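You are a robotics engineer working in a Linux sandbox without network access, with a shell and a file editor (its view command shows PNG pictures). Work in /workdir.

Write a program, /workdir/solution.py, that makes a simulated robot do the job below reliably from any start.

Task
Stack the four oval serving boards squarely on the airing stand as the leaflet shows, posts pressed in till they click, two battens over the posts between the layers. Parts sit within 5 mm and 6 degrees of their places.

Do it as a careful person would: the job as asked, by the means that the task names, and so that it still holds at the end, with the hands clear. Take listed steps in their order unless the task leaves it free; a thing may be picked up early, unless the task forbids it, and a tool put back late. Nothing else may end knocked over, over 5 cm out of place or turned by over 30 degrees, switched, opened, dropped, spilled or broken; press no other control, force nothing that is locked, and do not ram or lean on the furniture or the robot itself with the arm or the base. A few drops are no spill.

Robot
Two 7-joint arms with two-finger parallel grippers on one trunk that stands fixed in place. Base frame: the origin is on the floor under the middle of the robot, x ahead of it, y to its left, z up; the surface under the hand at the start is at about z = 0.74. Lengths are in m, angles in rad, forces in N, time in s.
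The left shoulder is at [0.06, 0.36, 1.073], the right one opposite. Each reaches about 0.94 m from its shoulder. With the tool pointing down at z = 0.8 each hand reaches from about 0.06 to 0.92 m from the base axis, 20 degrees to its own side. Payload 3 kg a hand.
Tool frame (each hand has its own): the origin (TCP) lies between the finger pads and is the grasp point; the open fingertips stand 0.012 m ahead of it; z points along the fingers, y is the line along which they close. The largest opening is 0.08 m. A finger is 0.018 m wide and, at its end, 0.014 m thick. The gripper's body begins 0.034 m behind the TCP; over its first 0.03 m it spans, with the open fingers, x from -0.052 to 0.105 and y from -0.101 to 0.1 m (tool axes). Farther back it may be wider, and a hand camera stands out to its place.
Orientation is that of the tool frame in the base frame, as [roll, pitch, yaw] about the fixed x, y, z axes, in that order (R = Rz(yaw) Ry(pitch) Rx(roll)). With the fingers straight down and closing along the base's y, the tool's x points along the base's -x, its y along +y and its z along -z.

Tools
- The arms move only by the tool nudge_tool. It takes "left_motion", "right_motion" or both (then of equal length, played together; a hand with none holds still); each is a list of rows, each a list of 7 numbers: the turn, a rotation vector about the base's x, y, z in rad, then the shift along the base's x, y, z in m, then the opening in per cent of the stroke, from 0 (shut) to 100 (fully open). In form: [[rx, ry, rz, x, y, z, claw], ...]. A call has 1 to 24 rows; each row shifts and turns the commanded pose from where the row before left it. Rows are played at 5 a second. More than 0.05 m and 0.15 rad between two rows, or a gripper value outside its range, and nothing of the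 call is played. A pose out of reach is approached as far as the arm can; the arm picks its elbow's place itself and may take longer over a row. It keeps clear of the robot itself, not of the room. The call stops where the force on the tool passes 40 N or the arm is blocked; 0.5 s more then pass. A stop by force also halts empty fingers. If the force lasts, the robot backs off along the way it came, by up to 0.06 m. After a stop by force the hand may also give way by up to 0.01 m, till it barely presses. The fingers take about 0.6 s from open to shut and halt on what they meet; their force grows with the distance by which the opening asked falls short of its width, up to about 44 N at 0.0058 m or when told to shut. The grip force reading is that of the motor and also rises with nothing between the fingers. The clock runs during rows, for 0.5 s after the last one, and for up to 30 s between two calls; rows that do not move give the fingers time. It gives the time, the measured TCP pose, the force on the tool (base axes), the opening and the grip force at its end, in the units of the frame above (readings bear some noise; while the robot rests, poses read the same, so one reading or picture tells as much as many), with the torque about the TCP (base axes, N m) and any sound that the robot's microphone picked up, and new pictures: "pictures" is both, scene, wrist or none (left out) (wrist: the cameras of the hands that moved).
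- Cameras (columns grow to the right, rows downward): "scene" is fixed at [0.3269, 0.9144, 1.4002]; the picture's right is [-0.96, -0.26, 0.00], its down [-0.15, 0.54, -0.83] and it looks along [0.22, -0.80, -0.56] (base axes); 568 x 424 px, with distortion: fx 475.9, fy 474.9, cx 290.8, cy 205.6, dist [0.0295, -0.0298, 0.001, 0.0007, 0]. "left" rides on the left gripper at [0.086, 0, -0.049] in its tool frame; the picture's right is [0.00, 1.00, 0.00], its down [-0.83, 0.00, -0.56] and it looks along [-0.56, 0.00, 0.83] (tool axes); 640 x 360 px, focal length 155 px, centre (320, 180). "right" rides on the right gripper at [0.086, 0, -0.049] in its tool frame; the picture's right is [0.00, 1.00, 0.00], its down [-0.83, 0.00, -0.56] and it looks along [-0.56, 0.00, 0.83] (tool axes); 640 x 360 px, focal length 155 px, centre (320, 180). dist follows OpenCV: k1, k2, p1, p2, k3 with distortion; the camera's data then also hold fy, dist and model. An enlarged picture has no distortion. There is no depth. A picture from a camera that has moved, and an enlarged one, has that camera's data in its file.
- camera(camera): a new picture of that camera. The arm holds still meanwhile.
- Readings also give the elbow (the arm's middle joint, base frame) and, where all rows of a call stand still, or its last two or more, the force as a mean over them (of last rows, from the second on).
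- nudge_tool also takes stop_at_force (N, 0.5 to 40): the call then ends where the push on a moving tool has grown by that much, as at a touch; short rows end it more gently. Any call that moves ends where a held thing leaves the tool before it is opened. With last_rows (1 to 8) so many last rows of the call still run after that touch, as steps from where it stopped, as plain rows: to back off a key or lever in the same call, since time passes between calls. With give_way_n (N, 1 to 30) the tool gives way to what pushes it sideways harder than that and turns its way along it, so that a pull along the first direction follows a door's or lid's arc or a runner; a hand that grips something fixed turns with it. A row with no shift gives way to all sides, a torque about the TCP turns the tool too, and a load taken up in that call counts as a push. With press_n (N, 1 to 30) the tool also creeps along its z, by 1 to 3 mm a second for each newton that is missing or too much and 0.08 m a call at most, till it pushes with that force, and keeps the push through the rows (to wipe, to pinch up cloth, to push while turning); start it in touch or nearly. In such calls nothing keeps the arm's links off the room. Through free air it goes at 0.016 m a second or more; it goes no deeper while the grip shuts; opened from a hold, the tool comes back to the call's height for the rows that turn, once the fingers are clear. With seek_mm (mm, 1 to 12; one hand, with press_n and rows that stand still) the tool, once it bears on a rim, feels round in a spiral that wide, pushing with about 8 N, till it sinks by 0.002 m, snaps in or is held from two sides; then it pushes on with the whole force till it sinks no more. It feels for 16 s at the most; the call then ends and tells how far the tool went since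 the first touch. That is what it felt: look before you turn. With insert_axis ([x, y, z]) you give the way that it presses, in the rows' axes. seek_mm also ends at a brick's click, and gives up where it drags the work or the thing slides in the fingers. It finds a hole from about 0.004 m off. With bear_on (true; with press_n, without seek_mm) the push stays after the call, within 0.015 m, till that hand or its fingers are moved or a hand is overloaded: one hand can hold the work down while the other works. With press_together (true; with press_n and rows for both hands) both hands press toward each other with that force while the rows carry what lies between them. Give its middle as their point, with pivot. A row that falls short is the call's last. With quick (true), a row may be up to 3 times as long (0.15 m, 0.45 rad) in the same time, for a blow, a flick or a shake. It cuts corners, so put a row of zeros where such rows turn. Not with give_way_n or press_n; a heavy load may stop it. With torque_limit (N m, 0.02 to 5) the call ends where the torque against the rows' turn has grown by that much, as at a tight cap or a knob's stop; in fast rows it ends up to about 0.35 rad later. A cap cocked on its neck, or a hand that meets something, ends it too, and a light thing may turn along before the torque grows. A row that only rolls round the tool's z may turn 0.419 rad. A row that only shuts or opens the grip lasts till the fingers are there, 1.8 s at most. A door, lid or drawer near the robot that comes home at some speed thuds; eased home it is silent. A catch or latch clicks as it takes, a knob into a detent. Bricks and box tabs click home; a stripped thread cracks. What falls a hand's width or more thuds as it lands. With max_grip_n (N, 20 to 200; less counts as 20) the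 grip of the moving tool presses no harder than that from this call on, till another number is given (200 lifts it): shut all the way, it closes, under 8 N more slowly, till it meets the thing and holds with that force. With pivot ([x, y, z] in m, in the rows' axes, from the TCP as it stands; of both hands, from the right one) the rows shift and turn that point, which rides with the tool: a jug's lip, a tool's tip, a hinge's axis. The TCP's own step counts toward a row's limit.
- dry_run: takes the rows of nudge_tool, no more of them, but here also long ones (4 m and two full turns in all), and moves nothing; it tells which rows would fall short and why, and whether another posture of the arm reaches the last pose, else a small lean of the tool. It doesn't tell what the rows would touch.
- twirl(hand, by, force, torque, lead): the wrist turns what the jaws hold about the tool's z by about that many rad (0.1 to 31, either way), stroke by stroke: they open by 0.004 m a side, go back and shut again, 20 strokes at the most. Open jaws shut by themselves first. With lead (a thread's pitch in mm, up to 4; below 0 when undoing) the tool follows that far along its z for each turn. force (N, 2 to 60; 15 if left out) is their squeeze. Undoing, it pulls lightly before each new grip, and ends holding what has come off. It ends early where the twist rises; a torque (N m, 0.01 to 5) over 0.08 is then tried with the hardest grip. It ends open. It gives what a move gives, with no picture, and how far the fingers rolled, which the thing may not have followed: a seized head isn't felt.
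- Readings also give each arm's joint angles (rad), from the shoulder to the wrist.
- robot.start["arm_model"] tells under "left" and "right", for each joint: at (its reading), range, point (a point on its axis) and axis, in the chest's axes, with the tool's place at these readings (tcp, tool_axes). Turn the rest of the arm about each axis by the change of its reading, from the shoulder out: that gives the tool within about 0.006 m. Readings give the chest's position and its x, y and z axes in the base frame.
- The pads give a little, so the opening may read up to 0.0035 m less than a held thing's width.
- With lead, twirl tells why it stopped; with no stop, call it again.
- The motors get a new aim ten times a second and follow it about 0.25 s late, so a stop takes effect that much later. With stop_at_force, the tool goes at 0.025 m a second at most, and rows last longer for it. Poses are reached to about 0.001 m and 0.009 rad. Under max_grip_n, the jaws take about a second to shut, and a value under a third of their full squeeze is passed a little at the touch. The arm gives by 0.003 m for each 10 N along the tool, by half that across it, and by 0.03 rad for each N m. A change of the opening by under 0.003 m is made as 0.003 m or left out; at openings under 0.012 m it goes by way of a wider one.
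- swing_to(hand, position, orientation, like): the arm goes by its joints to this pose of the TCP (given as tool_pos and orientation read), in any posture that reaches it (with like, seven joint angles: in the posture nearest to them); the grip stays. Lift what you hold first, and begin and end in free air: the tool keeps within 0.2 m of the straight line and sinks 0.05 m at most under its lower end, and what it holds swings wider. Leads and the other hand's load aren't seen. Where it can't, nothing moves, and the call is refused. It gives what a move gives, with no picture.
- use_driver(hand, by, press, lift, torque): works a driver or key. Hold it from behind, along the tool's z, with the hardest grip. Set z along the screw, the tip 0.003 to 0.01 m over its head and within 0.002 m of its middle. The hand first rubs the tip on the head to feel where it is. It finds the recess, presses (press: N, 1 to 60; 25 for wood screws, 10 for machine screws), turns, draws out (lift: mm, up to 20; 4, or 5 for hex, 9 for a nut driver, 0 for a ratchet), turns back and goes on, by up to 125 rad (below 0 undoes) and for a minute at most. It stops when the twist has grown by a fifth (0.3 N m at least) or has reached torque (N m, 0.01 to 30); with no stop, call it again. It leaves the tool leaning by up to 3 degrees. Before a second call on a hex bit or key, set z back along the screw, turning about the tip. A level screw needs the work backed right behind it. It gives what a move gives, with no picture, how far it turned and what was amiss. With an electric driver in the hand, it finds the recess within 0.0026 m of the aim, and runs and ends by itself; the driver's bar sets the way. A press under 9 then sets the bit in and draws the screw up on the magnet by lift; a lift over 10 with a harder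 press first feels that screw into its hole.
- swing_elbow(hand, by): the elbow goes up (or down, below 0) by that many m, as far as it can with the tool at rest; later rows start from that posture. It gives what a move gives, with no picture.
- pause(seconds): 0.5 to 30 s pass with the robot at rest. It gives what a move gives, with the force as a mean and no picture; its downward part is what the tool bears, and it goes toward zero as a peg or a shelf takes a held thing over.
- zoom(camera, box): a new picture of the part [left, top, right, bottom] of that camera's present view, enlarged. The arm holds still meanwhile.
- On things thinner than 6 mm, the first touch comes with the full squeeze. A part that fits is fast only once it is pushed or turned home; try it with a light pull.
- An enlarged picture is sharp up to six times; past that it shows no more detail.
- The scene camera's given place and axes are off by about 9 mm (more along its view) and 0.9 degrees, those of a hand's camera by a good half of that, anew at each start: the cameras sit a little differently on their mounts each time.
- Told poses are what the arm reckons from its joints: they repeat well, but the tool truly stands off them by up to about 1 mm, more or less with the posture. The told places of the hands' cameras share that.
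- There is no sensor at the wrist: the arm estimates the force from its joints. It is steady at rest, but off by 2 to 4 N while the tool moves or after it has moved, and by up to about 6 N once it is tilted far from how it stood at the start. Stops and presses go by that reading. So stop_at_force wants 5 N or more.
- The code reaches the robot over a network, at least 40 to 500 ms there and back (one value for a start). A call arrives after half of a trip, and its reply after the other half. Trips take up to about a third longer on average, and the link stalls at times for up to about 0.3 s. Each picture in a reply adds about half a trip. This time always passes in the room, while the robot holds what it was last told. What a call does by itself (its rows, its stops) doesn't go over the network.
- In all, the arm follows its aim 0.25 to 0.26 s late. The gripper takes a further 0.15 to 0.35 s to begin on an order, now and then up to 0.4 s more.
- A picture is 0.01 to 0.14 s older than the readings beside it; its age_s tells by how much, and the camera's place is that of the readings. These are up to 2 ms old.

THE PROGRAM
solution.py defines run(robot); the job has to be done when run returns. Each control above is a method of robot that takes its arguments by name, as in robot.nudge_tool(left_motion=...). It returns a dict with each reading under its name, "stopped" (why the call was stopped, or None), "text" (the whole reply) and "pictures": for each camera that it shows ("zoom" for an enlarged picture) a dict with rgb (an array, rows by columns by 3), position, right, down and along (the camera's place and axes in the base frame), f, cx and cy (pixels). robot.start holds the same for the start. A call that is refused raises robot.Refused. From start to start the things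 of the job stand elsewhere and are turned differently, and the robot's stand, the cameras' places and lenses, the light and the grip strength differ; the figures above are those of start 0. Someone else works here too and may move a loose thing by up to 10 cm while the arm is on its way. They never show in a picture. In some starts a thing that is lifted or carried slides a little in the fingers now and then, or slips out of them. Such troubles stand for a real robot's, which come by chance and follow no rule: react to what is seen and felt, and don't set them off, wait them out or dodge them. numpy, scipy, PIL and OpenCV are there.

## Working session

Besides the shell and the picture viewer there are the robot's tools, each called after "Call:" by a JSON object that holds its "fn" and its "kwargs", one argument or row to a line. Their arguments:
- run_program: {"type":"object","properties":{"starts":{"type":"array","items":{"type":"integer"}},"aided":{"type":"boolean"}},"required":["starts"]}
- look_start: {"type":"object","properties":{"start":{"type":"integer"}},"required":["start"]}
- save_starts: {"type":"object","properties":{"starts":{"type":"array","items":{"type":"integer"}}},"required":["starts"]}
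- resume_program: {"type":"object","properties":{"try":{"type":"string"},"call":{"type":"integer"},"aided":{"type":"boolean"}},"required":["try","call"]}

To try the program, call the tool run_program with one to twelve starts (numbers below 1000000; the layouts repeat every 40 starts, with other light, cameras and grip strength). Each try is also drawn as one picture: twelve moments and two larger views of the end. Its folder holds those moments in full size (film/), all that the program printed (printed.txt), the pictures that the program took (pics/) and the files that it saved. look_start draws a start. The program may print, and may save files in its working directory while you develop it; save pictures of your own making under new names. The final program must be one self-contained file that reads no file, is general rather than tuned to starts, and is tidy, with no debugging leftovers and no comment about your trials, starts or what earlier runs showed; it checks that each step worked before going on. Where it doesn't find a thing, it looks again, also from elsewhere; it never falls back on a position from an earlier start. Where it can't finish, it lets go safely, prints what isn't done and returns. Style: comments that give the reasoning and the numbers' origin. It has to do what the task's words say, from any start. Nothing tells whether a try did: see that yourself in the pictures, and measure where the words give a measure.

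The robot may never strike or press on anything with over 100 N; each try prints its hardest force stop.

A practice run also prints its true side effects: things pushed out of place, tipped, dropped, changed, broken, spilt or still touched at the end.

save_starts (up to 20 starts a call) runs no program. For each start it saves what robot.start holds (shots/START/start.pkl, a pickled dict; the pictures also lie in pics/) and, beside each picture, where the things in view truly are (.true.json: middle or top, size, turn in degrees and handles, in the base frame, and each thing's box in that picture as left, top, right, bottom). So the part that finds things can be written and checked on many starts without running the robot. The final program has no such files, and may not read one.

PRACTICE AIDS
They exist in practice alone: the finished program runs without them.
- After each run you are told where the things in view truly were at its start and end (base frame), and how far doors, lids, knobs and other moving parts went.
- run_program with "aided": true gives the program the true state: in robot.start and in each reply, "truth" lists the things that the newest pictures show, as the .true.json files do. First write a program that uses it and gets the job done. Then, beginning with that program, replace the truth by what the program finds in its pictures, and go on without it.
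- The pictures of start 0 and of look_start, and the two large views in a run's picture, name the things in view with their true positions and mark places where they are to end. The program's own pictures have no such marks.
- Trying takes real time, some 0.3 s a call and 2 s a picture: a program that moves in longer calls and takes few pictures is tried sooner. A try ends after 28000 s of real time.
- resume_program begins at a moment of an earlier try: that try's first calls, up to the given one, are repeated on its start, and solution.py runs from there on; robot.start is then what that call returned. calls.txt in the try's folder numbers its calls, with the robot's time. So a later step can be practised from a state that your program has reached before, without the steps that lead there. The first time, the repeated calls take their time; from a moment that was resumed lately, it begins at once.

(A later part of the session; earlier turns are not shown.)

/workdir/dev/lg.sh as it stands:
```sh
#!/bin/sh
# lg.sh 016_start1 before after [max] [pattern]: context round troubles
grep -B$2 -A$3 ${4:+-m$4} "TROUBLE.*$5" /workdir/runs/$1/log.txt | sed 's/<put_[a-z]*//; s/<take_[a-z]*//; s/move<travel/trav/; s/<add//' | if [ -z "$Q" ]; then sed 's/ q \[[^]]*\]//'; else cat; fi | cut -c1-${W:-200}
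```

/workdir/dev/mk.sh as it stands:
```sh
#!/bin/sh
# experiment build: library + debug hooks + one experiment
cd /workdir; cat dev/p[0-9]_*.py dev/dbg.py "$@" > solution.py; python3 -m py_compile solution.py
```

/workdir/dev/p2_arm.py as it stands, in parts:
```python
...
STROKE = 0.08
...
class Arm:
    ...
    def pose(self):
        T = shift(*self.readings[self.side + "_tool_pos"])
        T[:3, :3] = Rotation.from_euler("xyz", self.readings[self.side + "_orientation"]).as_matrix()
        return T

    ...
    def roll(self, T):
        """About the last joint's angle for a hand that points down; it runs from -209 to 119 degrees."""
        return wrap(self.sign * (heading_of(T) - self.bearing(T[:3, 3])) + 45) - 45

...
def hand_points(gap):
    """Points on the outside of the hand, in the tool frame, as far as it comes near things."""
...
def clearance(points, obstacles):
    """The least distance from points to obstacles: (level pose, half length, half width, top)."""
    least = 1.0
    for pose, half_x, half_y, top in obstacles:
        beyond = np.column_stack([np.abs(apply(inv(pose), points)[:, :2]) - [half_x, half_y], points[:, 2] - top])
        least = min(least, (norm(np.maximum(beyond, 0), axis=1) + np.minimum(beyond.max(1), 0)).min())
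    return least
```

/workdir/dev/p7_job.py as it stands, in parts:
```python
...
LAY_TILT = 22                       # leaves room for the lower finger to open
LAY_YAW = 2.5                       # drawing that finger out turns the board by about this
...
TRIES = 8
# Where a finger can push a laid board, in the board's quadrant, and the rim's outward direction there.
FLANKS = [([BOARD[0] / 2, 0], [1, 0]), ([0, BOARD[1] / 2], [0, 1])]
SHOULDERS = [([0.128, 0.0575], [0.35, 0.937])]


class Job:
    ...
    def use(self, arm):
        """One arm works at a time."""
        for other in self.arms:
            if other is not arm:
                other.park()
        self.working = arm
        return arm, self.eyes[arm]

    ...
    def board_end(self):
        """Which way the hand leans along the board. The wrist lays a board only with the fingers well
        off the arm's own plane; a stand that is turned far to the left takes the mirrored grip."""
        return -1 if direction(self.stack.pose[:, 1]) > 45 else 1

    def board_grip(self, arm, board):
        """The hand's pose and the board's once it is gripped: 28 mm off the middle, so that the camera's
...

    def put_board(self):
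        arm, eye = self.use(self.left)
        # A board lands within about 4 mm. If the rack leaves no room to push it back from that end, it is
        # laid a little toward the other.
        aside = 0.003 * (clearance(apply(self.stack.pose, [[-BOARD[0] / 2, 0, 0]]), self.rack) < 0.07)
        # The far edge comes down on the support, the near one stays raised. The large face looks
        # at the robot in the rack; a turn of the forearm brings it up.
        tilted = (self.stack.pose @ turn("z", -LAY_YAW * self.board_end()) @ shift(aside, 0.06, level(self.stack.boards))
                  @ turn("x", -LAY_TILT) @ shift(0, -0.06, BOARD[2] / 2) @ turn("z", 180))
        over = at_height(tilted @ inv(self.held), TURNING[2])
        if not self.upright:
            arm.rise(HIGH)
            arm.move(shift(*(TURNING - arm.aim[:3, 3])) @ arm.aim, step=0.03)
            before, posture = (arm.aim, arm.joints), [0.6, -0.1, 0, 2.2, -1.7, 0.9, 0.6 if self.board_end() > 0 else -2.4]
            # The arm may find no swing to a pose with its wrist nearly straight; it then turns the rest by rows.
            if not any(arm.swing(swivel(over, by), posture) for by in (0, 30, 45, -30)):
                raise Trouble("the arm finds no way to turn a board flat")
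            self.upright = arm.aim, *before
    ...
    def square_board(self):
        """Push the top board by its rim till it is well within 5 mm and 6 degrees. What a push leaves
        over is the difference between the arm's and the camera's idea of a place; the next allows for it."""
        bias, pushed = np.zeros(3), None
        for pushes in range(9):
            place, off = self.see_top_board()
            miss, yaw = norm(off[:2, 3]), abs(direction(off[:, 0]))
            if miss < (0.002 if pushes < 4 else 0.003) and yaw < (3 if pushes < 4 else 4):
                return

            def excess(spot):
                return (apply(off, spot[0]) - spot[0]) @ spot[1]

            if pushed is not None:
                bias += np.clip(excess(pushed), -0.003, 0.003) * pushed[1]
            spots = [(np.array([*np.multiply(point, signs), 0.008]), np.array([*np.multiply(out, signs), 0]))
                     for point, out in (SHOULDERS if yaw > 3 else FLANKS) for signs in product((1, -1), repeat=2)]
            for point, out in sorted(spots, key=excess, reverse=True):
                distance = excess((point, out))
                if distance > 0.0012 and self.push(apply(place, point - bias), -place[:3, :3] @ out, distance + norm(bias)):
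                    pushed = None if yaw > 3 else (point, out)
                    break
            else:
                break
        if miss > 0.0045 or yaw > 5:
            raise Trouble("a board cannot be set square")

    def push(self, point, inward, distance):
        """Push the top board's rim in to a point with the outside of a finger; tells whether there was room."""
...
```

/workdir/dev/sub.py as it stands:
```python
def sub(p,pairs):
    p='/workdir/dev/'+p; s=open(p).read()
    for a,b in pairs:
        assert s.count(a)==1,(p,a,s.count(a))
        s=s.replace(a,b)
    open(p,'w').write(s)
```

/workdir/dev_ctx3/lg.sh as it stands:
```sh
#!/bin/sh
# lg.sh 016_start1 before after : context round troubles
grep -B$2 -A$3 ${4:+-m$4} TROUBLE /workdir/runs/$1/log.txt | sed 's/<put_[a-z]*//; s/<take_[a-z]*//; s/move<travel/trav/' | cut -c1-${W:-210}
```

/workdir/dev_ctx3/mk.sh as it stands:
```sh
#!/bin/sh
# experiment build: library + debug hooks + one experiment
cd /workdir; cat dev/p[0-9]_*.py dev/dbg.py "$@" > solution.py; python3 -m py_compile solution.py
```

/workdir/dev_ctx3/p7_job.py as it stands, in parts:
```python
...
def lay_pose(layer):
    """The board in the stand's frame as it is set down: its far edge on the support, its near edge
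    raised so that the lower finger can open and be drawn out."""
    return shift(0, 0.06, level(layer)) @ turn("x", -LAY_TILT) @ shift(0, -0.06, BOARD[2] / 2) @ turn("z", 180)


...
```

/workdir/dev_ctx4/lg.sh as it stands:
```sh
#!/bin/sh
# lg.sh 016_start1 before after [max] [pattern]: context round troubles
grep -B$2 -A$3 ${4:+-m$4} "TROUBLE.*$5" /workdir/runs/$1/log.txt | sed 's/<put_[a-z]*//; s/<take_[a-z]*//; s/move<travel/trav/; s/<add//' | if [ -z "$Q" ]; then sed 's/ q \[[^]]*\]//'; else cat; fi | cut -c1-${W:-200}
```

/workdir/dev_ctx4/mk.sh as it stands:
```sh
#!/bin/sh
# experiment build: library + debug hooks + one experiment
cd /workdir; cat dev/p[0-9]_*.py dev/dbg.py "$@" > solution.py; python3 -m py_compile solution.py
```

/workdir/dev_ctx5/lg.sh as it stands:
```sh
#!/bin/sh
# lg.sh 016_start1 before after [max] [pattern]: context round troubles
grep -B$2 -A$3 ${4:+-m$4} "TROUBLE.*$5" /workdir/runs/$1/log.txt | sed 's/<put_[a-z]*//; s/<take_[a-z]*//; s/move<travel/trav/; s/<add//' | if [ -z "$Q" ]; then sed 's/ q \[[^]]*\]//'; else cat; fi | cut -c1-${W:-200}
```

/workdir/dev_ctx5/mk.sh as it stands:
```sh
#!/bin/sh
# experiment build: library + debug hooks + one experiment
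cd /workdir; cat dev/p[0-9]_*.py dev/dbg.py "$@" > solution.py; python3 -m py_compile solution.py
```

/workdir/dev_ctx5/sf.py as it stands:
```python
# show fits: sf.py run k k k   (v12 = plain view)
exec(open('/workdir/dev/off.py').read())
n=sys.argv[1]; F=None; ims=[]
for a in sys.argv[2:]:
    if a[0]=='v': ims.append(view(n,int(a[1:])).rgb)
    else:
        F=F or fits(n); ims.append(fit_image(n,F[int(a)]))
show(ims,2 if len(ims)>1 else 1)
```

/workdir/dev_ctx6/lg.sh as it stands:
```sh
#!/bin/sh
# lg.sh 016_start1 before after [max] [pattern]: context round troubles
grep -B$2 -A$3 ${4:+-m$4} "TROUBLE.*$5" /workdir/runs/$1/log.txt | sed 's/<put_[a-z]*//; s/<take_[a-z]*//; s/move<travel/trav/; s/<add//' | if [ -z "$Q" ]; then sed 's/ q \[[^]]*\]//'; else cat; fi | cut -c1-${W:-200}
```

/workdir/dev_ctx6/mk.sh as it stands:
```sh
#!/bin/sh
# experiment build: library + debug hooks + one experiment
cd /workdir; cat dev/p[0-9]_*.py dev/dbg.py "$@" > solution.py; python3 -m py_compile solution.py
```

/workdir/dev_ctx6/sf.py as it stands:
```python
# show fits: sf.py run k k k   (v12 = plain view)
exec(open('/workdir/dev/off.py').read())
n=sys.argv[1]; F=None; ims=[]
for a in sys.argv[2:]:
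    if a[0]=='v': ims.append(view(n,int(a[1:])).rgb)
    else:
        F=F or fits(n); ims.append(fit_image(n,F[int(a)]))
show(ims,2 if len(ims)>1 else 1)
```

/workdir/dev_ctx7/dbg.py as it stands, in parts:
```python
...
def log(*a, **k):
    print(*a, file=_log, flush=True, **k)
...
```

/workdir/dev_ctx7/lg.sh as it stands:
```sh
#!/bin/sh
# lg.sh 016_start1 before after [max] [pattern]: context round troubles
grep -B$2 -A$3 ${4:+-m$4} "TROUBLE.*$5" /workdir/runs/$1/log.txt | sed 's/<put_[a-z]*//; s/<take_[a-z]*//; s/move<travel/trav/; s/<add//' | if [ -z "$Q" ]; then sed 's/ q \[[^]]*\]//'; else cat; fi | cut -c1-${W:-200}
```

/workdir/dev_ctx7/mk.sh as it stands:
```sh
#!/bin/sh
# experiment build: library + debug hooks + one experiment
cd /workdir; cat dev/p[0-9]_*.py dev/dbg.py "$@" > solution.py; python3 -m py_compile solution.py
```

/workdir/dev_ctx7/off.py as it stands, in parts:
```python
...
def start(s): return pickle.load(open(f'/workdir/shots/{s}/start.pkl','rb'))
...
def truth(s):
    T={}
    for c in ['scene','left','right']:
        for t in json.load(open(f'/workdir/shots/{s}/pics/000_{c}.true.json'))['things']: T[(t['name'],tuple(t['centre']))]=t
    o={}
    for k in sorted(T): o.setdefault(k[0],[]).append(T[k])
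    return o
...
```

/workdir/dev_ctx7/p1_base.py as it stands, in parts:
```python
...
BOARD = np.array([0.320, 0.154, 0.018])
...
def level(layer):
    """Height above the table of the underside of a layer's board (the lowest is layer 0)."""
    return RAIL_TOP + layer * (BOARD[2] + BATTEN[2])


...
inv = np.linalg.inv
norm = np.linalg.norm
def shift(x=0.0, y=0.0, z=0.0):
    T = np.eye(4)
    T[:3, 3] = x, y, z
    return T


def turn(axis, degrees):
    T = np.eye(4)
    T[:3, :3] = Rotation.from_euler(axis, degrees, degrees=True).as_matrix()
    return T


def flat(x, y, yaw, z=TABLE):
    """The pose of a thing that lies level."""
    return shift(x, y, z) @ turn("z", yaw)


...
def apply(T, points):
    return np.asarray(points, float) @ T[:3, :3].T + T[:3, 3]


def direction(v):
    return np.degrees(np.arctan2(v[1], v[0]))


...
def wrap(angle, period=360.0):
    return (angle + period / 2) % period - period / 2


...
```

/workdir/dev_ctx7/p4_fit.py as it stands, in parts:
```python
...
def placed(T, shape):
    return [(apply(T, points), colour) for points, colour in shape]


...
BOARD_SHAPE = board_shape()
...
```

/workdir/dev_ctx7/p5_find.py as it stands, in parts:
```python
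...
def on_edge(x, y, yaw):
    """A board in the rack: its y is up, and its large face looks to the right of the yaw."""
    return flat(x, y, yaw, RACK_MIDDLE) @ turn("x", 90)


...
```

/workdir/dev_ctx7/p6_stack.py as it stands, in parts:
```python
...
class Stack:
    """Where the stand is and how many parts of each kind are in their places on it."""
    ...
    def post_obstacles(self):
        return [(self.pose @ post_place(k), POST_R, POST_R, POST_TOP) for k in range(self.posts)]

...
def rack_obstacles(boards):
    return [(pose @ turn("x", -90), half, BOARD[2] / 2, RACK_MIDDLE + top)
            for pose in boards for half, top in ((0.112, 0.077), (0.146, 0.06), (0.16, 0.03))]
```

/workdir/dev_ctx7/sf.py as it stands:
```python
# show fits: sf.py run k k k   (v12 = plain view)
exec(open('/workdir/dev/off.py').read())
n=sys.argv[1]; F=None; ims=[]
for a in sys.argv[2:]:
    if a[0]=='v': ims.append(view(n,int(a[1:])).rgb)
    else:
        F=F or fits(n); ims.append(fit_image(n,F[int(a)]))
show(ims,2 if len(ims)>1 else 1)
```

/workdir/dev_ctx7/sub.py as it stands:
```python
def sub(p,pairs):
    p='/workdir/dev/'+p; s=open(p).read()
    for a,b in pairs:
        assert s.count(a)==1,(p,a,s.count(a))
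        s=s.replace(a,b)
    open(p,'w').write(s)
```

```bash
cd /workdir && cat > dev/t17.py <<'E'
exec(open('/workdir/dev/off.py').read())
rim=np.vstack([p for p,_ in BOARD_SHAPE]); rim=rim[np.isclose(rim[:,2],.007)]
pts=[]
for p,_ in BOARD_SHAPE:
    q=p[np.isclose(p[:,2],.007)][:,:2]; h=cv2.convexHull(q.astype(np.float32))[:,0]
    for a,b in zip(h,np.roll(h,-1,0)): pts+=list(np.linspace(a,b,12))
rim=np.column_stack([pts,np.full(len(pts),.005)])
for S in range(40):
    job=Job(types.SimpleNamespace(start=start(S)))
    T=truth(S); st=T['airing stand'][0]; pose=flat(*st['centre'][:2],st['yaw'])
    job.stack=st=Stack(pose @ turn("z", 180 * (abs(wrap(direction(pose[:, 1]) - 40)) > 90))); st.posts=4
    boards=sorted([on_edge(*t['centre'][:2],t['yaw']) for t in T['oval serving board']],key=lambda p:p[0,3])
    out=''; show_=False
    for layer in (0,1,2):
        st.boards=layer; rack=rack_obstacles(boards[layer+1:])
        grip,leaning=job.board_grip(job.left,boards[layer]); held=inv(grip)@leaning
        out+=' | '
        for aside in (0,.003,.008,.012,.016):
            tilted=(st.pose @ turn("z", -LAY_YAW * job.board_end()) @ shift(aside, 0.06, level(layer)) @ turn("x", -LAY_TILT) @ shift(0, -0.06, BOARD[2] / 2) @ turn("z", 180))
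            c=clearance(apply(tilted,rim),rack); h=clearance(apply(tilted@inv(held),hand_points(STROKE)),st.post_obstacles())
            out+='%3.0f/%-2.0f '%(c*1000,h*1000); show_|=c<.015
    if show_: print('%2d'%S,out)
E
python3 dev/t17.py
```

```text
 6  |  -9/20  -9/18  -7/17  -4/16  -0/16  |  -9/20  -9/18  -7/17  -4/16  -0/16  |  -1/28   1/27   6/26  10/26  14/24 
11  |  -5/20  -3/18   1/17   5/16   9/16  |  -5/20  -3/18   1/17   5/16   9/16  |   7/28  10/27  15/26  19/26  23/24 
23  |  -9/20  -9/18  -8/17  -8/16  -4/16  |  -9/20  -9/18  -8/17  -8/16  -4/16  |  -5/28  -3/27   2/26   6/26  10/24 
27  |   8/20  11/18  16/17  20/16  23/16  |   8/20  11/18  16/17  20/16  23/16  |  21/28  23/27  27/26  30/26  34/24 
29  |  -9/20  -7/18  -4/17  -0/16   4/16  |  -9/20  -7/18  -4/17  -0/16   4/16  |  20/28  21/27  23/26  25/26  27/24 
31  |  -5/20  -2/18   2/17   6/16  10/16  |  28/20  30/18  35/17  38/16  42/16  |  76/28  78/27  81/26  83/26  86/24 
```

```bash
cd /workdir && sed -i 's/for aside in (0,.003,.008,.012,.016)/for aside in (.008,.016,.02,.025,.03,.036)/; s/for layer in (0,1,2)/for layer in (0,2)/' dev/t17.py && python3 dev/t17.py; for d in runs/02[1-9]_start{6,11,23,29,31} runs/030_start51; do [ -f $d/log.txt ] || continue; echo -n "$(basename $d): "; awk '/STEP squaring/{f=1} f&&/see_top_board<square_board share/{if($4 ~ /^see_top/){s=$0; sub(/.* d /,"",s); sub(/ at .*/,"",s); gsub(/[][]/," ",s); split(s,a," "); printf "(%s %s %s°) ", a[1],a[2],a[6]; f=0}}' $d/log.txt; echo; done 2>/dev/null
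```

```text
 6  |  -7/17  -0/16   3/15   8/12  13/10  19/9   |   6/26  14/24  17/22  22/20  27/15  30/9  
11  |   1/17   9/16  13/15  18/12  23/10  28/9   |  15/26  23/24  27/22  30/20  34/15  39/9  
23  |  -8/17  -4/16  -0/15   5/12   9/10  15/9   |   2/26  10/24  14/22  19/20  23/15  29/9  
29  |  -4/17   4/16   8/15  13/12  18/10  23/9   |  23/26  27/24  30/22  34/20  38/15  43/9  
31  |   2/17  10/16  14/15  19/12  24/10  30/9   |  81/26  86/24  88/22  92/20  96/15 100/9  
021_start6: (3.5 1. 0.9°) (2.9 2.7 1.1°) (1.5 1.2 0.7°) (-1.1 -2.4 -0.2°) 
021_start11: 
023_start11: 
022_start23: (-3.6 2.3 -0.2°) 
023_start23: 
024_start29: 
026_start29: (3.9 -0.7 -1.8°) (4.7 1.6 -2.2°) (3.4 1.1 -1.7°) (1. -0.7 -2.9°) 
024_start31: 
026_start31: (0.8 -3.9 -0.3°) (-2.1 -2.6 -3.5°) (-0.7 -3.7 -0.2°) 
030_start51: (4.6 -4.3 0.4°) (4. -2.1 0.2°) (2.6 -1.9 -0.8°) (1.6 -1.6 0.°) 
```

```bash
cd /workdir && python3 - <<'E'
exec(open('/workdir/dev/sub.py').read())
sub('p7_job.py',[
('''    def put_board(self):
        arm, eye = self.use(self.left)
        # A board lands within about 4 mm. If the rack leaves no room to push it back from that end, it is
        # laid a little toward the other.
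        aside = 0.003 * (clearance(apply(self.stack.pose, [[-BOARD[0] / 2, 0, 0]]), self.rack) < 0.07)
        # The far edge comes down on the support, the near one stays raised. The large face looks
        # at the robot in the rack; a turn of the forearm brings it up.
        tilted = (self.stack.pose @ turn("z", -LAY_YAW * self.board_end()) @ shift(aside, 0.06, level(self.stack.boards))
                  @ turn("x", -LAY_TILT) @ shift(0, -0.06, BOARD[2] / 2) @ turn("z", 180))
''','''    def lay_pose(self):
        """Where a board is let go: its far edge on the support, the near one raised. It lands within 8 mm.
        Close to the rack it cannot be pushed back from that end, so it is laid toward the other, and
        further if it would brush the boards there; the hand clears the posts up to 30 mm."""
        cramped = clearance(apply(self.stack.pose, [[-BOARD[0] / 2, 0, 0]]), self.rack) < 0.07
        for aside in np.arange(0.008 * cramped, 0.027, 0.002):
            pose = (self.stack.pose @ turn("z", -LAY_YAW * self.board_end()) @ shift(aside, 0.06, level(self.stack.boards))
                    @ turn("x", -LAY_TILT) @ shift(0, -0.06, BOARD[2] / 2) @ turn("z", 180))
            if min(clearance(points, self.rack) for points, _ in placed(pose, BOARD_SHAPE)) > 0.006:
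                break
        return pose

    def put_board(self):
        """The large face looks at the robot in the rack; a turn of the forearm brings it up."""
        arm, eye = self.use(self.left)
        tilted = self.lay_pose()
'''),
('''            spots = [(np.array([*np.multiply(point, signs), 0.008]), np.array([*np.multiply(out, signs), 0]))
                     for point, out in (SHOULDERS if yaw > 3 else FLANKS) for signs in product((1, -1), repeat=2)]
            for point, out in sorted(spots, key=excess, reverse=True):
                distance = excess((point, out))
                if distance > 0.0012 and self.push(apply(place, point - bias), -place[:3, :3] @ out, distance + norm(bias)):
                    pushed = None if yaw > 3 else (point, out)
                    break
''','''            # Pushes on the shoulders turn it, once it lies about right lengthwise; those on the flanks shift it.
            turning = [spot for spot in SHOULDERS if yaw > 3 and abs(off[0, 3]) < 0.008 and excess(spot) > 0.003]
            shifting = [spot for spot in FLANKS if excess(spot) > 0.0012]
            for k, spot in enumerate(sorted(turning, key=excess)[::-1] + sorted(shifting, key=excess)[::-1]):
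                if self.push(apply(place, spot[0] - bias), -place[:3, :3] @ spot[1], excess(spot) + norm(bias)):
                    pushed = spot if k >= len(turning) else None
                    break
'''),
('''# Where a finger can push a laid board, in the board's quadrant, and the rim's outward direction there.
FLANKS = [([BOARD[0] / 2, 0], [1, 0]), ([0, BOARD[1] / 2], [0, 1])]
SHOULDERS = [([0.128, 0.0575], [0.35, 0.937])]
''','''# Where a finger can push a laid board, and the rim's outward direction there.
FLANKS = [np.array([[x * BOARD[0] / 2, y * BOARD[1] / 2, 0.008], [x, y, 0]]) for x, y in ((1, 0), (-1, 0), (0, 1), (0, -1))]
SHOULDERS = [np.array([[0.128, 0.0575, 0.008], [0.35, 0.937, 0]]) * [x, y, 1] for x, y in product((1, -1), repeat=2)]
''')])
E
sed -n '/def square_board/,/def push/p' dev/p7_job.py; W=200 sh dev/lg.sh 030_start48 14 12 1
```

```text
    def square_board(self):
        """Push the top board by its rim till it is well within 5 mm and 6 degrees. What a push leaves
        over is the difference between the arm's and the camera's idea of a place; the next allows for it."""
        bias, pushed = np.zeros(3), None
        for pushes in range(9):
            place, off = self.see_top_board()
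            miss, yaw = norm(off[:2, 3]), abs(direction(off[:, 0]))
            if miss < (0.002 if pushes < 4 else 0.003) and yaw < (3 if pushes < 4 else 4):
                return

            def excess(spot):
                return (apply(off, spot[0]) - spot[0]) @ spot[1]

            if pushed is not None:
                bias += np.clip(excess(pushed), -0.003, 0.003) * pushed[1]
            # Pushes on the shoulders turn it, once it lies about right lengthwise; those on the flanks shift it.
            turning = [spot for spot in SHOULDERS if yaw > 3 and abs(off[0, 3]) < 0.008 and excess(spot) > 0.003]
            shifting = [spot for spot in FLANKS if excess(spot) > 0.0012]
            for k, spot in enumerate(sorted(turning, key=excess)[::-1] + sorted(shifting, key=excess)[::-1]):
                if self.push(apply(place, spot[0] - bias), -place[:3, :3] @ spot[1], excess(spot) + norm(bias)):
                    pushed = spot if k >= len(turning) else None
                    break
            else:
                break
        if miss > 0.0045 or yaw > 5:
            raise Trouble("a board cannot be set square")

    def push(self, point, inward, distance):
STEP board 4
863.1 r 3 park<use p [0.6772, 0.0848, 1.089] F [1.2, 1.1, -1.8] op 0.0 
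866.7 r SWING park<use p [0.38, -0.54, 1.1198] miss 0.2 op 0.0 
870.2 l 14 trav p [0.7942, 0.5149, 1.0165] F [-0.3, -0.9, -0.1] op 0.0358 
   LOOK 84 left take_board zoom 1.0
   FIT 138 [84] fit_board_on_edge share 0.90 d [ 0.1  0.  -0.4] [-0.   0.1 -0. ] at [0.8646 0.4698 0.8311] -103.5
   FIT 139 [84] fit_board_on_edge share 0.77 d [-0.   0.  -0.1] [-0. -0. -0.] at [0.8647 0.4698 0.8311] -103.5
871.9 l 3 move p [0.8379, 0.4472, 0.9647] F [-0.4, -0.4, -1.0] op 0.0792 
875.3 l 14 feel<feel_down<close_on 7 p [0.8385, 0.4481, 0.9239] F [-1.3, -0.2, -0.3] op 0.0792 
878.3 l 12 feel<feel_down<close_on 7 p [0.8385, 0.4479, 0.8886] F [0.0, -0.5, -0.6] op 0.0792 
879.9 l 2 grip<close_on p [0.8384, 0.4473, 0.8904] F [1.4, -1.3, 2.1] op 0.0199 
881.4 l 5 move p [0.8381, 0.4474, 0.9639] F [0.0, -0.3, -5.9] op 0.0179 
   LOOK 85 left see_board zoom 1.0
   FIT 140 [85] see_held<see_board share 0.91 d [-0.4 -1.2  0. ] [-0. -0. 11.] at [0.8384 0.4478 0.9627] -105.0
TROUBLE a board has slid in the fingers see_board
882.8 l 2 grip<recover p [0.838, 0.4475, 0.9639] F [-0.7, 0.3, -5.8] op 0.0179 
886.6 l 24 feel<recover 7 p [0.8385, 0.4477, 0.9367] F [0.9, -0.6, -4.6] op 0.0179 ['stopped in row 16 (left hand): touch']
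888.3 l 24 feel<recover 7 p [0.8384, 0.4481, 0.9322] F [1.3, 1.2, -4.1] op 0.0179 ['stopped in row 6 (left hand): touch']
889.8 l 22 feel<recover 7 p [0.8379, 0.4473, 0.9313] F [1.1, -0.7, -3.8] op 0.0179 ['stopped in row 5 (left hand): touch']
891.0 l 2 grip<let_go p [0.8385, 0.4478, 0.9313] F [-0.5, -0.1, -1.9] op 0.03 
892.0 l 2 move<rise p [0.8389, 0.4477, 0.9893] F [0.1, -0.9, -1.2] op 0.03 
893.3 l 3 park<recover p [0.8346, 0.4473, 1.0898] F [-0.6, -0.6, -0.5] op 0.03 
897.0 l SWING park<recover p [0.3795, 0.5403, 1.1196] miss 0.7 op 0.03 
900.3 l 14 trav<go_over p [0.5624, 0.5931, 1.1171] F [0.7, 0.1, -0.8] op 0.03 
   LOOK 86 left look_for_boards zoom 1.0
902.5 l 6 trav<go_over p [0.7272, 0.5927, 1.1172] F [-0.4, -0.8, -0.5] op 0.03 
   LOOK 87 left look_for_boards zoom 1.0
```

```bash
cd /workdir && W=230 sh dev/lg.sh 030_start40 3 0 ; grep -B2 -A0 TROUBLE runs/030_start44/log.txt | cut -c1-200
```

```text
   LOOK 62 right see_batten zoom 1.0
   FIT 96 [62] see_held<see_batten share 0.96 d [ 0.8 -0.5 -0.5] [0.  1.6 0.1] at [ 0.6119 -0.2092  0.8253] -88.5
537.5 r 17 trav p [0.611, -0.1816, 0.9921] F [-0.6, -2.8, -1.2] op 0.0 ['heard: thud', 'stopped in row 6 (right hand): the held thing left the tool; the commanded pose is now the measured one']
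TROUBLE the right arm was stopped on its way trav
--
578.8 r 12 feel<feel_down<close_on 7 p [0.6229, -0.2037, 0.7599] F [-0.1, -1.0, -1.1] op 0.0399 
580.2 r 2 grip<close_on<lift_batten p [0.6228, -0.2037, 0.7599] F [-0.3, -0.9, -1.1] op 0.0253 
581.8 r 8 move<lift_batten p [0.6223, -0.2043, 0.7994] F [-0.3, -1.5, -1.0] op 0.0 ['stopped in row 6 (right hand): the held thing left the tool; the commanded pose is now the measured one']
TROUBLE the right arm was stopped on its way move<lift_batten
--
   LOOK 76 right look_again<lift_batten zoom 1.0
   FIT 143 [76] fit_batten<<genexpr><look_again share 0.00 d [-0.  0.  0.] [0. 0. 0.] at [ 0.6336 -0.2466  0.75  ] -76.5
   FIT 144 [76] fit_batten<<genexpr><look_again share 0.00 d [-0.  0.  0.] [0. 0. 0.] at [ 0.6336 -0.2466  0.75  ] -76.5
TROUBLE a batten is no longer where it was look_again<lift_batten
   FIT 89 [57] see_held<see_batten<take_batten share 1.00 d [ 0.3 -1.3 -0.8] [-0.   1.2  0.3] at [ 0.6395 -0.2015  0.8239] 93.2
470.6 r 21 move<travel<put_batten p [0.6388, -0.2026, 0.9525] F [-1.1, 1.0, 0.2] op 0.0 q [-0.1, 0.4, 0.5, 1.9, -0.6, 1.1, -0.9] ['stopped in row 4 (right hand): the held thing left the tool; the comm
TROUBLE the right arm was stopped on its way move<travel<put_batten
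--
753.5 r 2 grip<close_on<lift_batten p [0.7407, -0.1656, 0.7589] F [-2.7, 0.6, 0.7] op 0.0256 q [0.1, 1.0, 0.3, 1.3, -0.7, 1.1, -0.8] 
756.0 r 8 move<lift_batten<take_batten p [0.741, -0.1662, 0.8251] F [-2.8, 0.3, -0.3] op 0.0 q [0.1, 0.9, 0.4, 1.4, -0.7, 1.1, -0.9] ['stopped in row 8 (right hand): the held thing left the tool; the 
TROUBLE the right arm was stopped on its way move<lift_batten<take_batten
```

```bash
cd /workdir && python3 dev/sf.py 30.48 v84 v85 v87 v88 && W=200 sh dev/lg.sh 030_start48 0 40 1 | tail -28 | grep -v "^   LOOK"; for r in 021_start3 022_start25; do W=170 sh dev/lg.sh $r 1 5 2 "slid"; done
```

```text
906.6 l 6 trav p [0.7897, 0.5185, 1.0173] F [-0.1, 0.0, 0.0] op 0.035 
   FIT 141 [88] fit_board_on_edge share 0.88 d [ 2.3  0.  -4.6] [-0.   3.8  0. ] at [0.8626 0.4734 0.832 ] -104.2
   FIT 142 [88] fit_board_on_edge share 0.74 d [-1.4 -0.  -0.1] [ 0.  0. -0.] at [0.8625 0.4728 0.832 ] -104.2
908.3 l 3 move p [0.8418, 0.4502, 0.9668] F [-0.6, 0.2, -0.4] op 0.065 
912.4 l 14 feel<feel_down<close_on 7 p [0.8424, 0.4492, 0.926] F [0.7, -1.4, -2.0] op 0.065 
915.4 l 12 feel<feel_down<close_on 7 p [0.8425, 0.4495, 0.8908] F [0.3, 0.1, 0.1] op 0.065 
917.2 l 2 grip<close_on p [0.8416, 0.4488, 0.8911] F [-0.7, -0.7, 0.1] op 0.0188 
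918.8 l 5 move p [0.8427, 0.4493, 0.9651] F [-0.9, 0.6, -5.5] op 0.0179 
   FIT 143 [89] see_held<see_board share 0.88 d [ 1.7 -4.8  0.4] [-0.  -0.2  1.3] at [0.8424 0.4476 0.9603] -104.5
920.5 l 4 move<rise p [0.8148, 0.4462, 1.0888] F [0.0, -0.9, -5.6] op 0.0179 
923.1 l 10 move p [0.5501, 0.3602, 1.1683] F [0.9, 0.0, -4.8] op 0.0179 
926.6 l SWING <genexpr> p [0.6073, 0.1897, 1.1699] miss 0.3 op 0.0179 
927.4 l 1 move p [0.6073, 0.1901, 1.1699] F [0.2, -2.3, -5.3] op 0.0179 
   FIT 144 [90] see_held<see_board share 0.75 d [ 2.   1.8 -0.6] [-0.   0.1 -0.9] at [0.6052 0.1919 1.17  ] 95.1
929.9 l 8 move p [0.6092, 0.1879, 1.0205] F [0.1, -1.0, -4.8] op 0.0179 
934.3 l 19 feel 7 p [0.6092, 0.1878, 0.9478] F [-1.8, -1.6, -0.7] op 0.0179 
936.7 l 6 put_board p [0.6094, 0.1881, 0.9474] F [-0.2, -2.2, -3.1] op 0.0801 
939.5 l 11 feel 10 p [0.5733, 0.1699, 0.9466] F [1.1, -1.5, -1.4] op 0.0798 
940.9 l 4 move p [0.5461, 0.1565, 0.9608] F [-0.4, -0.8, -0.9] op 0.0798 
941.9 l 2 move p [0.5458, 0.156, 1.0208] F [0.3, -1.9, -1.5] op 0.0798 
943.2 l 3 move<rise p [0.5456, 0.1559, 1.1216] F [-0.3, -1.6, -1.1] op 0.0798 
944.0 l 1 park p [0.5456, 0.1558, 1.1212] F [-0.3, -1.6, -1.2] op 0.0798 
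946.7 l SWING park p [0.3801, 0.5399, 1.1201] miss 0.2 op 0.0798 
STEP squaring board 4
950.2 l 14 trav<go_over p [0.7018, 0.2196, 1.1299] F [-0.6, -0.3, -0.5] op 0.0798 
   FIT 128 [84] see_held<check_board share 0.96 d [ 0.5 -1.4  0.2] [-0.1 -0.2  5.8] at [0.844  0.4851 0.9645] -87.8
TROUBLE a board has slid in the fingers check_board
855.7 l 2 grip<recover p [0.8442, 0.4856, 0.966] F [-0.1, -1.0, -5.7] op 0.018 
860.8 l 24 feel<recover 7 p [0.8443, 0.4852, 0.9271] F [1.2, -3.3, -3.9] op 0.018 ['stopped in row 22 (left hand): touch']
862.4 l 19 feel<recover 7 p [0.8442, 0.4854, 0.9253] F [1.2, -2.8, -4.4] op 0.018 ['stopped in row 4 (left hand): touch']
863.9 l 2 grip<let_go p [0.8445, 0.4851, 0.9264] F [0.2, -2.9, -1.0] op 0.0299 
865.1 l 2 move<rise p [0.8448, 0.4858, 0.9909] F [0.2, -2.0, -1.1] op 0.0299 
--
   FIT 130 [88] see_held<check_board share 0.97 d [ 0.3 -2.1  0.6] [0.  0.1 7.5] at [0.8443 0.4753 0.9643] -87.7
TROUBLE a board has slid in the fingers check_board
892.8 l 2 grip<recover p [0.8446, 0.4754, 0.966] F [0.3, -1.3, -5.0] op 0.018 
897.6 l 24 feel<recover 7 p [0.8445, 0.4749, 0.9306] F [2.5, -2.3, -2.2] op 0.018 ['stopped in row 20 (left hand): touch']
899.2 l 21 feel<recover 7 p [0.8443, 0.4745, 0.9292] F [2.7, -2.6, -2.9] op 0.018 ['stopped in row 4 (left hand): touch']
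900.5 l 2 grip<let_go p [0.8444, 0.4749, 0.9294] F [-0.3, -1.9, 0.4] op 0.0299 
901.9 l 2 move<rise p [0.8443, 0.4747, 0.9901] F [0.3, -1.4, -0.6] op 0.0299 
   FIT 81 [62] see_held<see_board share 0.46 d [-2.6 11.5  0.3] [-0.  -0.1 -3.8] at [0.6    0.3789 0.9786] -68.3
TROUBLE a board has slid in the fingers see_board
522.2 l 2 grip<recover p [0.6012, 0.3764, 0.9672] F [-2.1, -1.5, -3.7] op 0.0179 
527.6 l 24 feel<recover 7 p [0.6008, 0.3741, 0.9194] F [-3.5, -1.0, -3.2] op 0.0179 
531.2 l 21 feel<recover 7 p [0.6013, 0.3727, 0.8952] F [-0.5, 1.4, -2.5] op 0.0179 ['stopped in row 15 (left hand): touch']
532.5 l 9 feel<recover 7 p [0.6012, 0.3726, 0.8953] F [-2.0, 0.5, -3.1] op 0.0179 ['stopped in row 3 (left hand): touch']
533.9 l 2 grip<let_go p [0.6012, 0.3726, 0.8953] F [-2.2, -0.1, -0.2] op 0.0299 
--
   FIT 83 [66] see_held<see_board share 0.30 d [-3.2 13.2  0.4] [-0.  -0.1 -4.3] at [0.6043 0.3681 0.9802] -67.8
TROUBLE a board has slid in the fingers see_board
559.8 l 2 grip<recover p [0.6062, 0.3649, 0.9666] F [-1.3, -0.1, -4.5] op 0.0179 
562.5 l 11 trav p [0.6084, 0.3614, 0.9542] F [-1.5, -0.1, -2.6] op 0.0179 
568.0 l 24 feel<recover 7 p [0.608, 0.3615, 0.9062] F [-0.7, 0.9, -3.0] op 0.0179 
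569.7 l 15 feel<recover 7 p [0.6081, 0.3615, 0.9004] F [-2.1, -0.4, -4.0] op 0.0179 ['stopped in row 6 (left hand): touch']
571.0 l 12 feel<recover 7 p [0.608, 0.3614, 0.9003] F [-1.6, -1.9, -4.5] op 0.0179 ['stopped in row 3 (left hand): touch']
```

View /tmp/a.png

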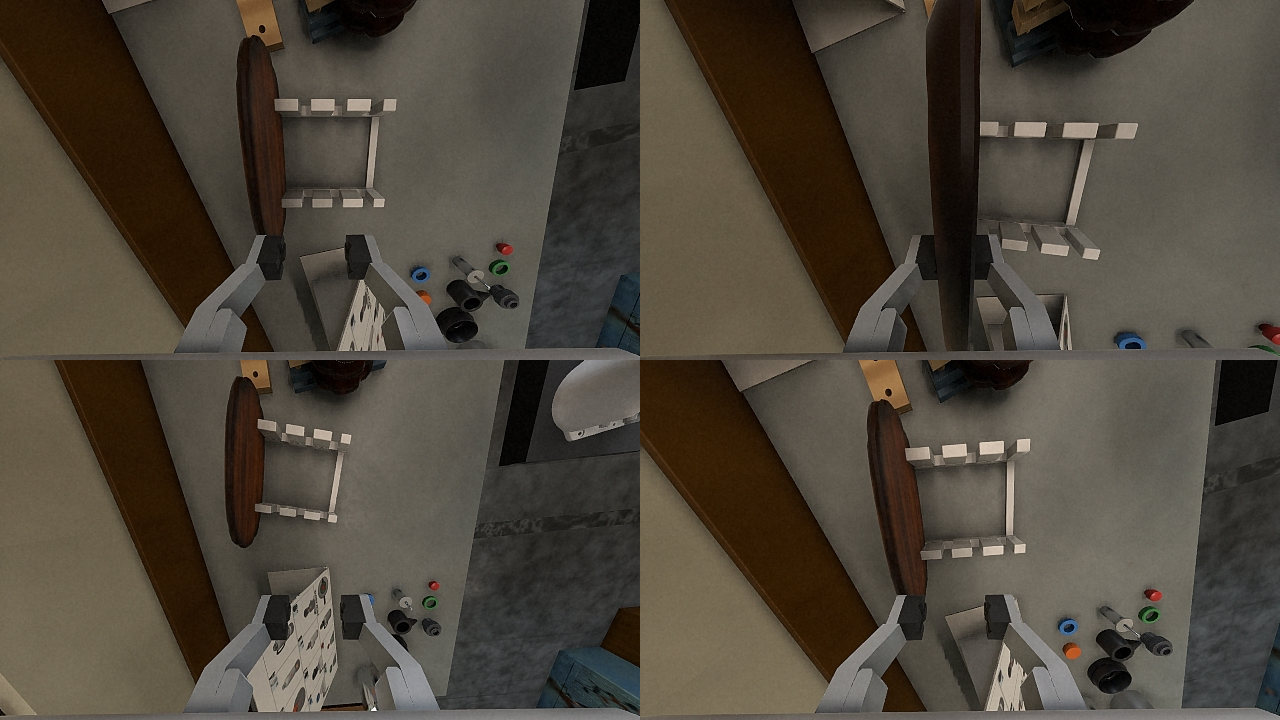

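```bash
cd /workdir && sh dev/mk.sh && cat > dev/lay.sh <<'E'
#!/bin/sh
# first measured offsets of each laid board, and number of pushes
for d in /workdir/runs/$1_start*; do echo -n "$(basename $d): "; awk '/STEP squaring/{f=1} f&&/see_top_board<square_board share/{if($4 ~ /^see_top/){s=$0; sub(/.* d /,"",s); sub(/ at .*/,"",s); gsub(/[][]/," ",s); split(s,a," "); printf "(%s %s %s°) ", a[1],a[2],a[6]; f=0}}' $d/log.txt; echo "pushes $(grep -c "feel<push<square_board 12" $d/log.txt) leant $(grep -c leant $d/log.txt)"; done
E
```

```text
(no output)
```

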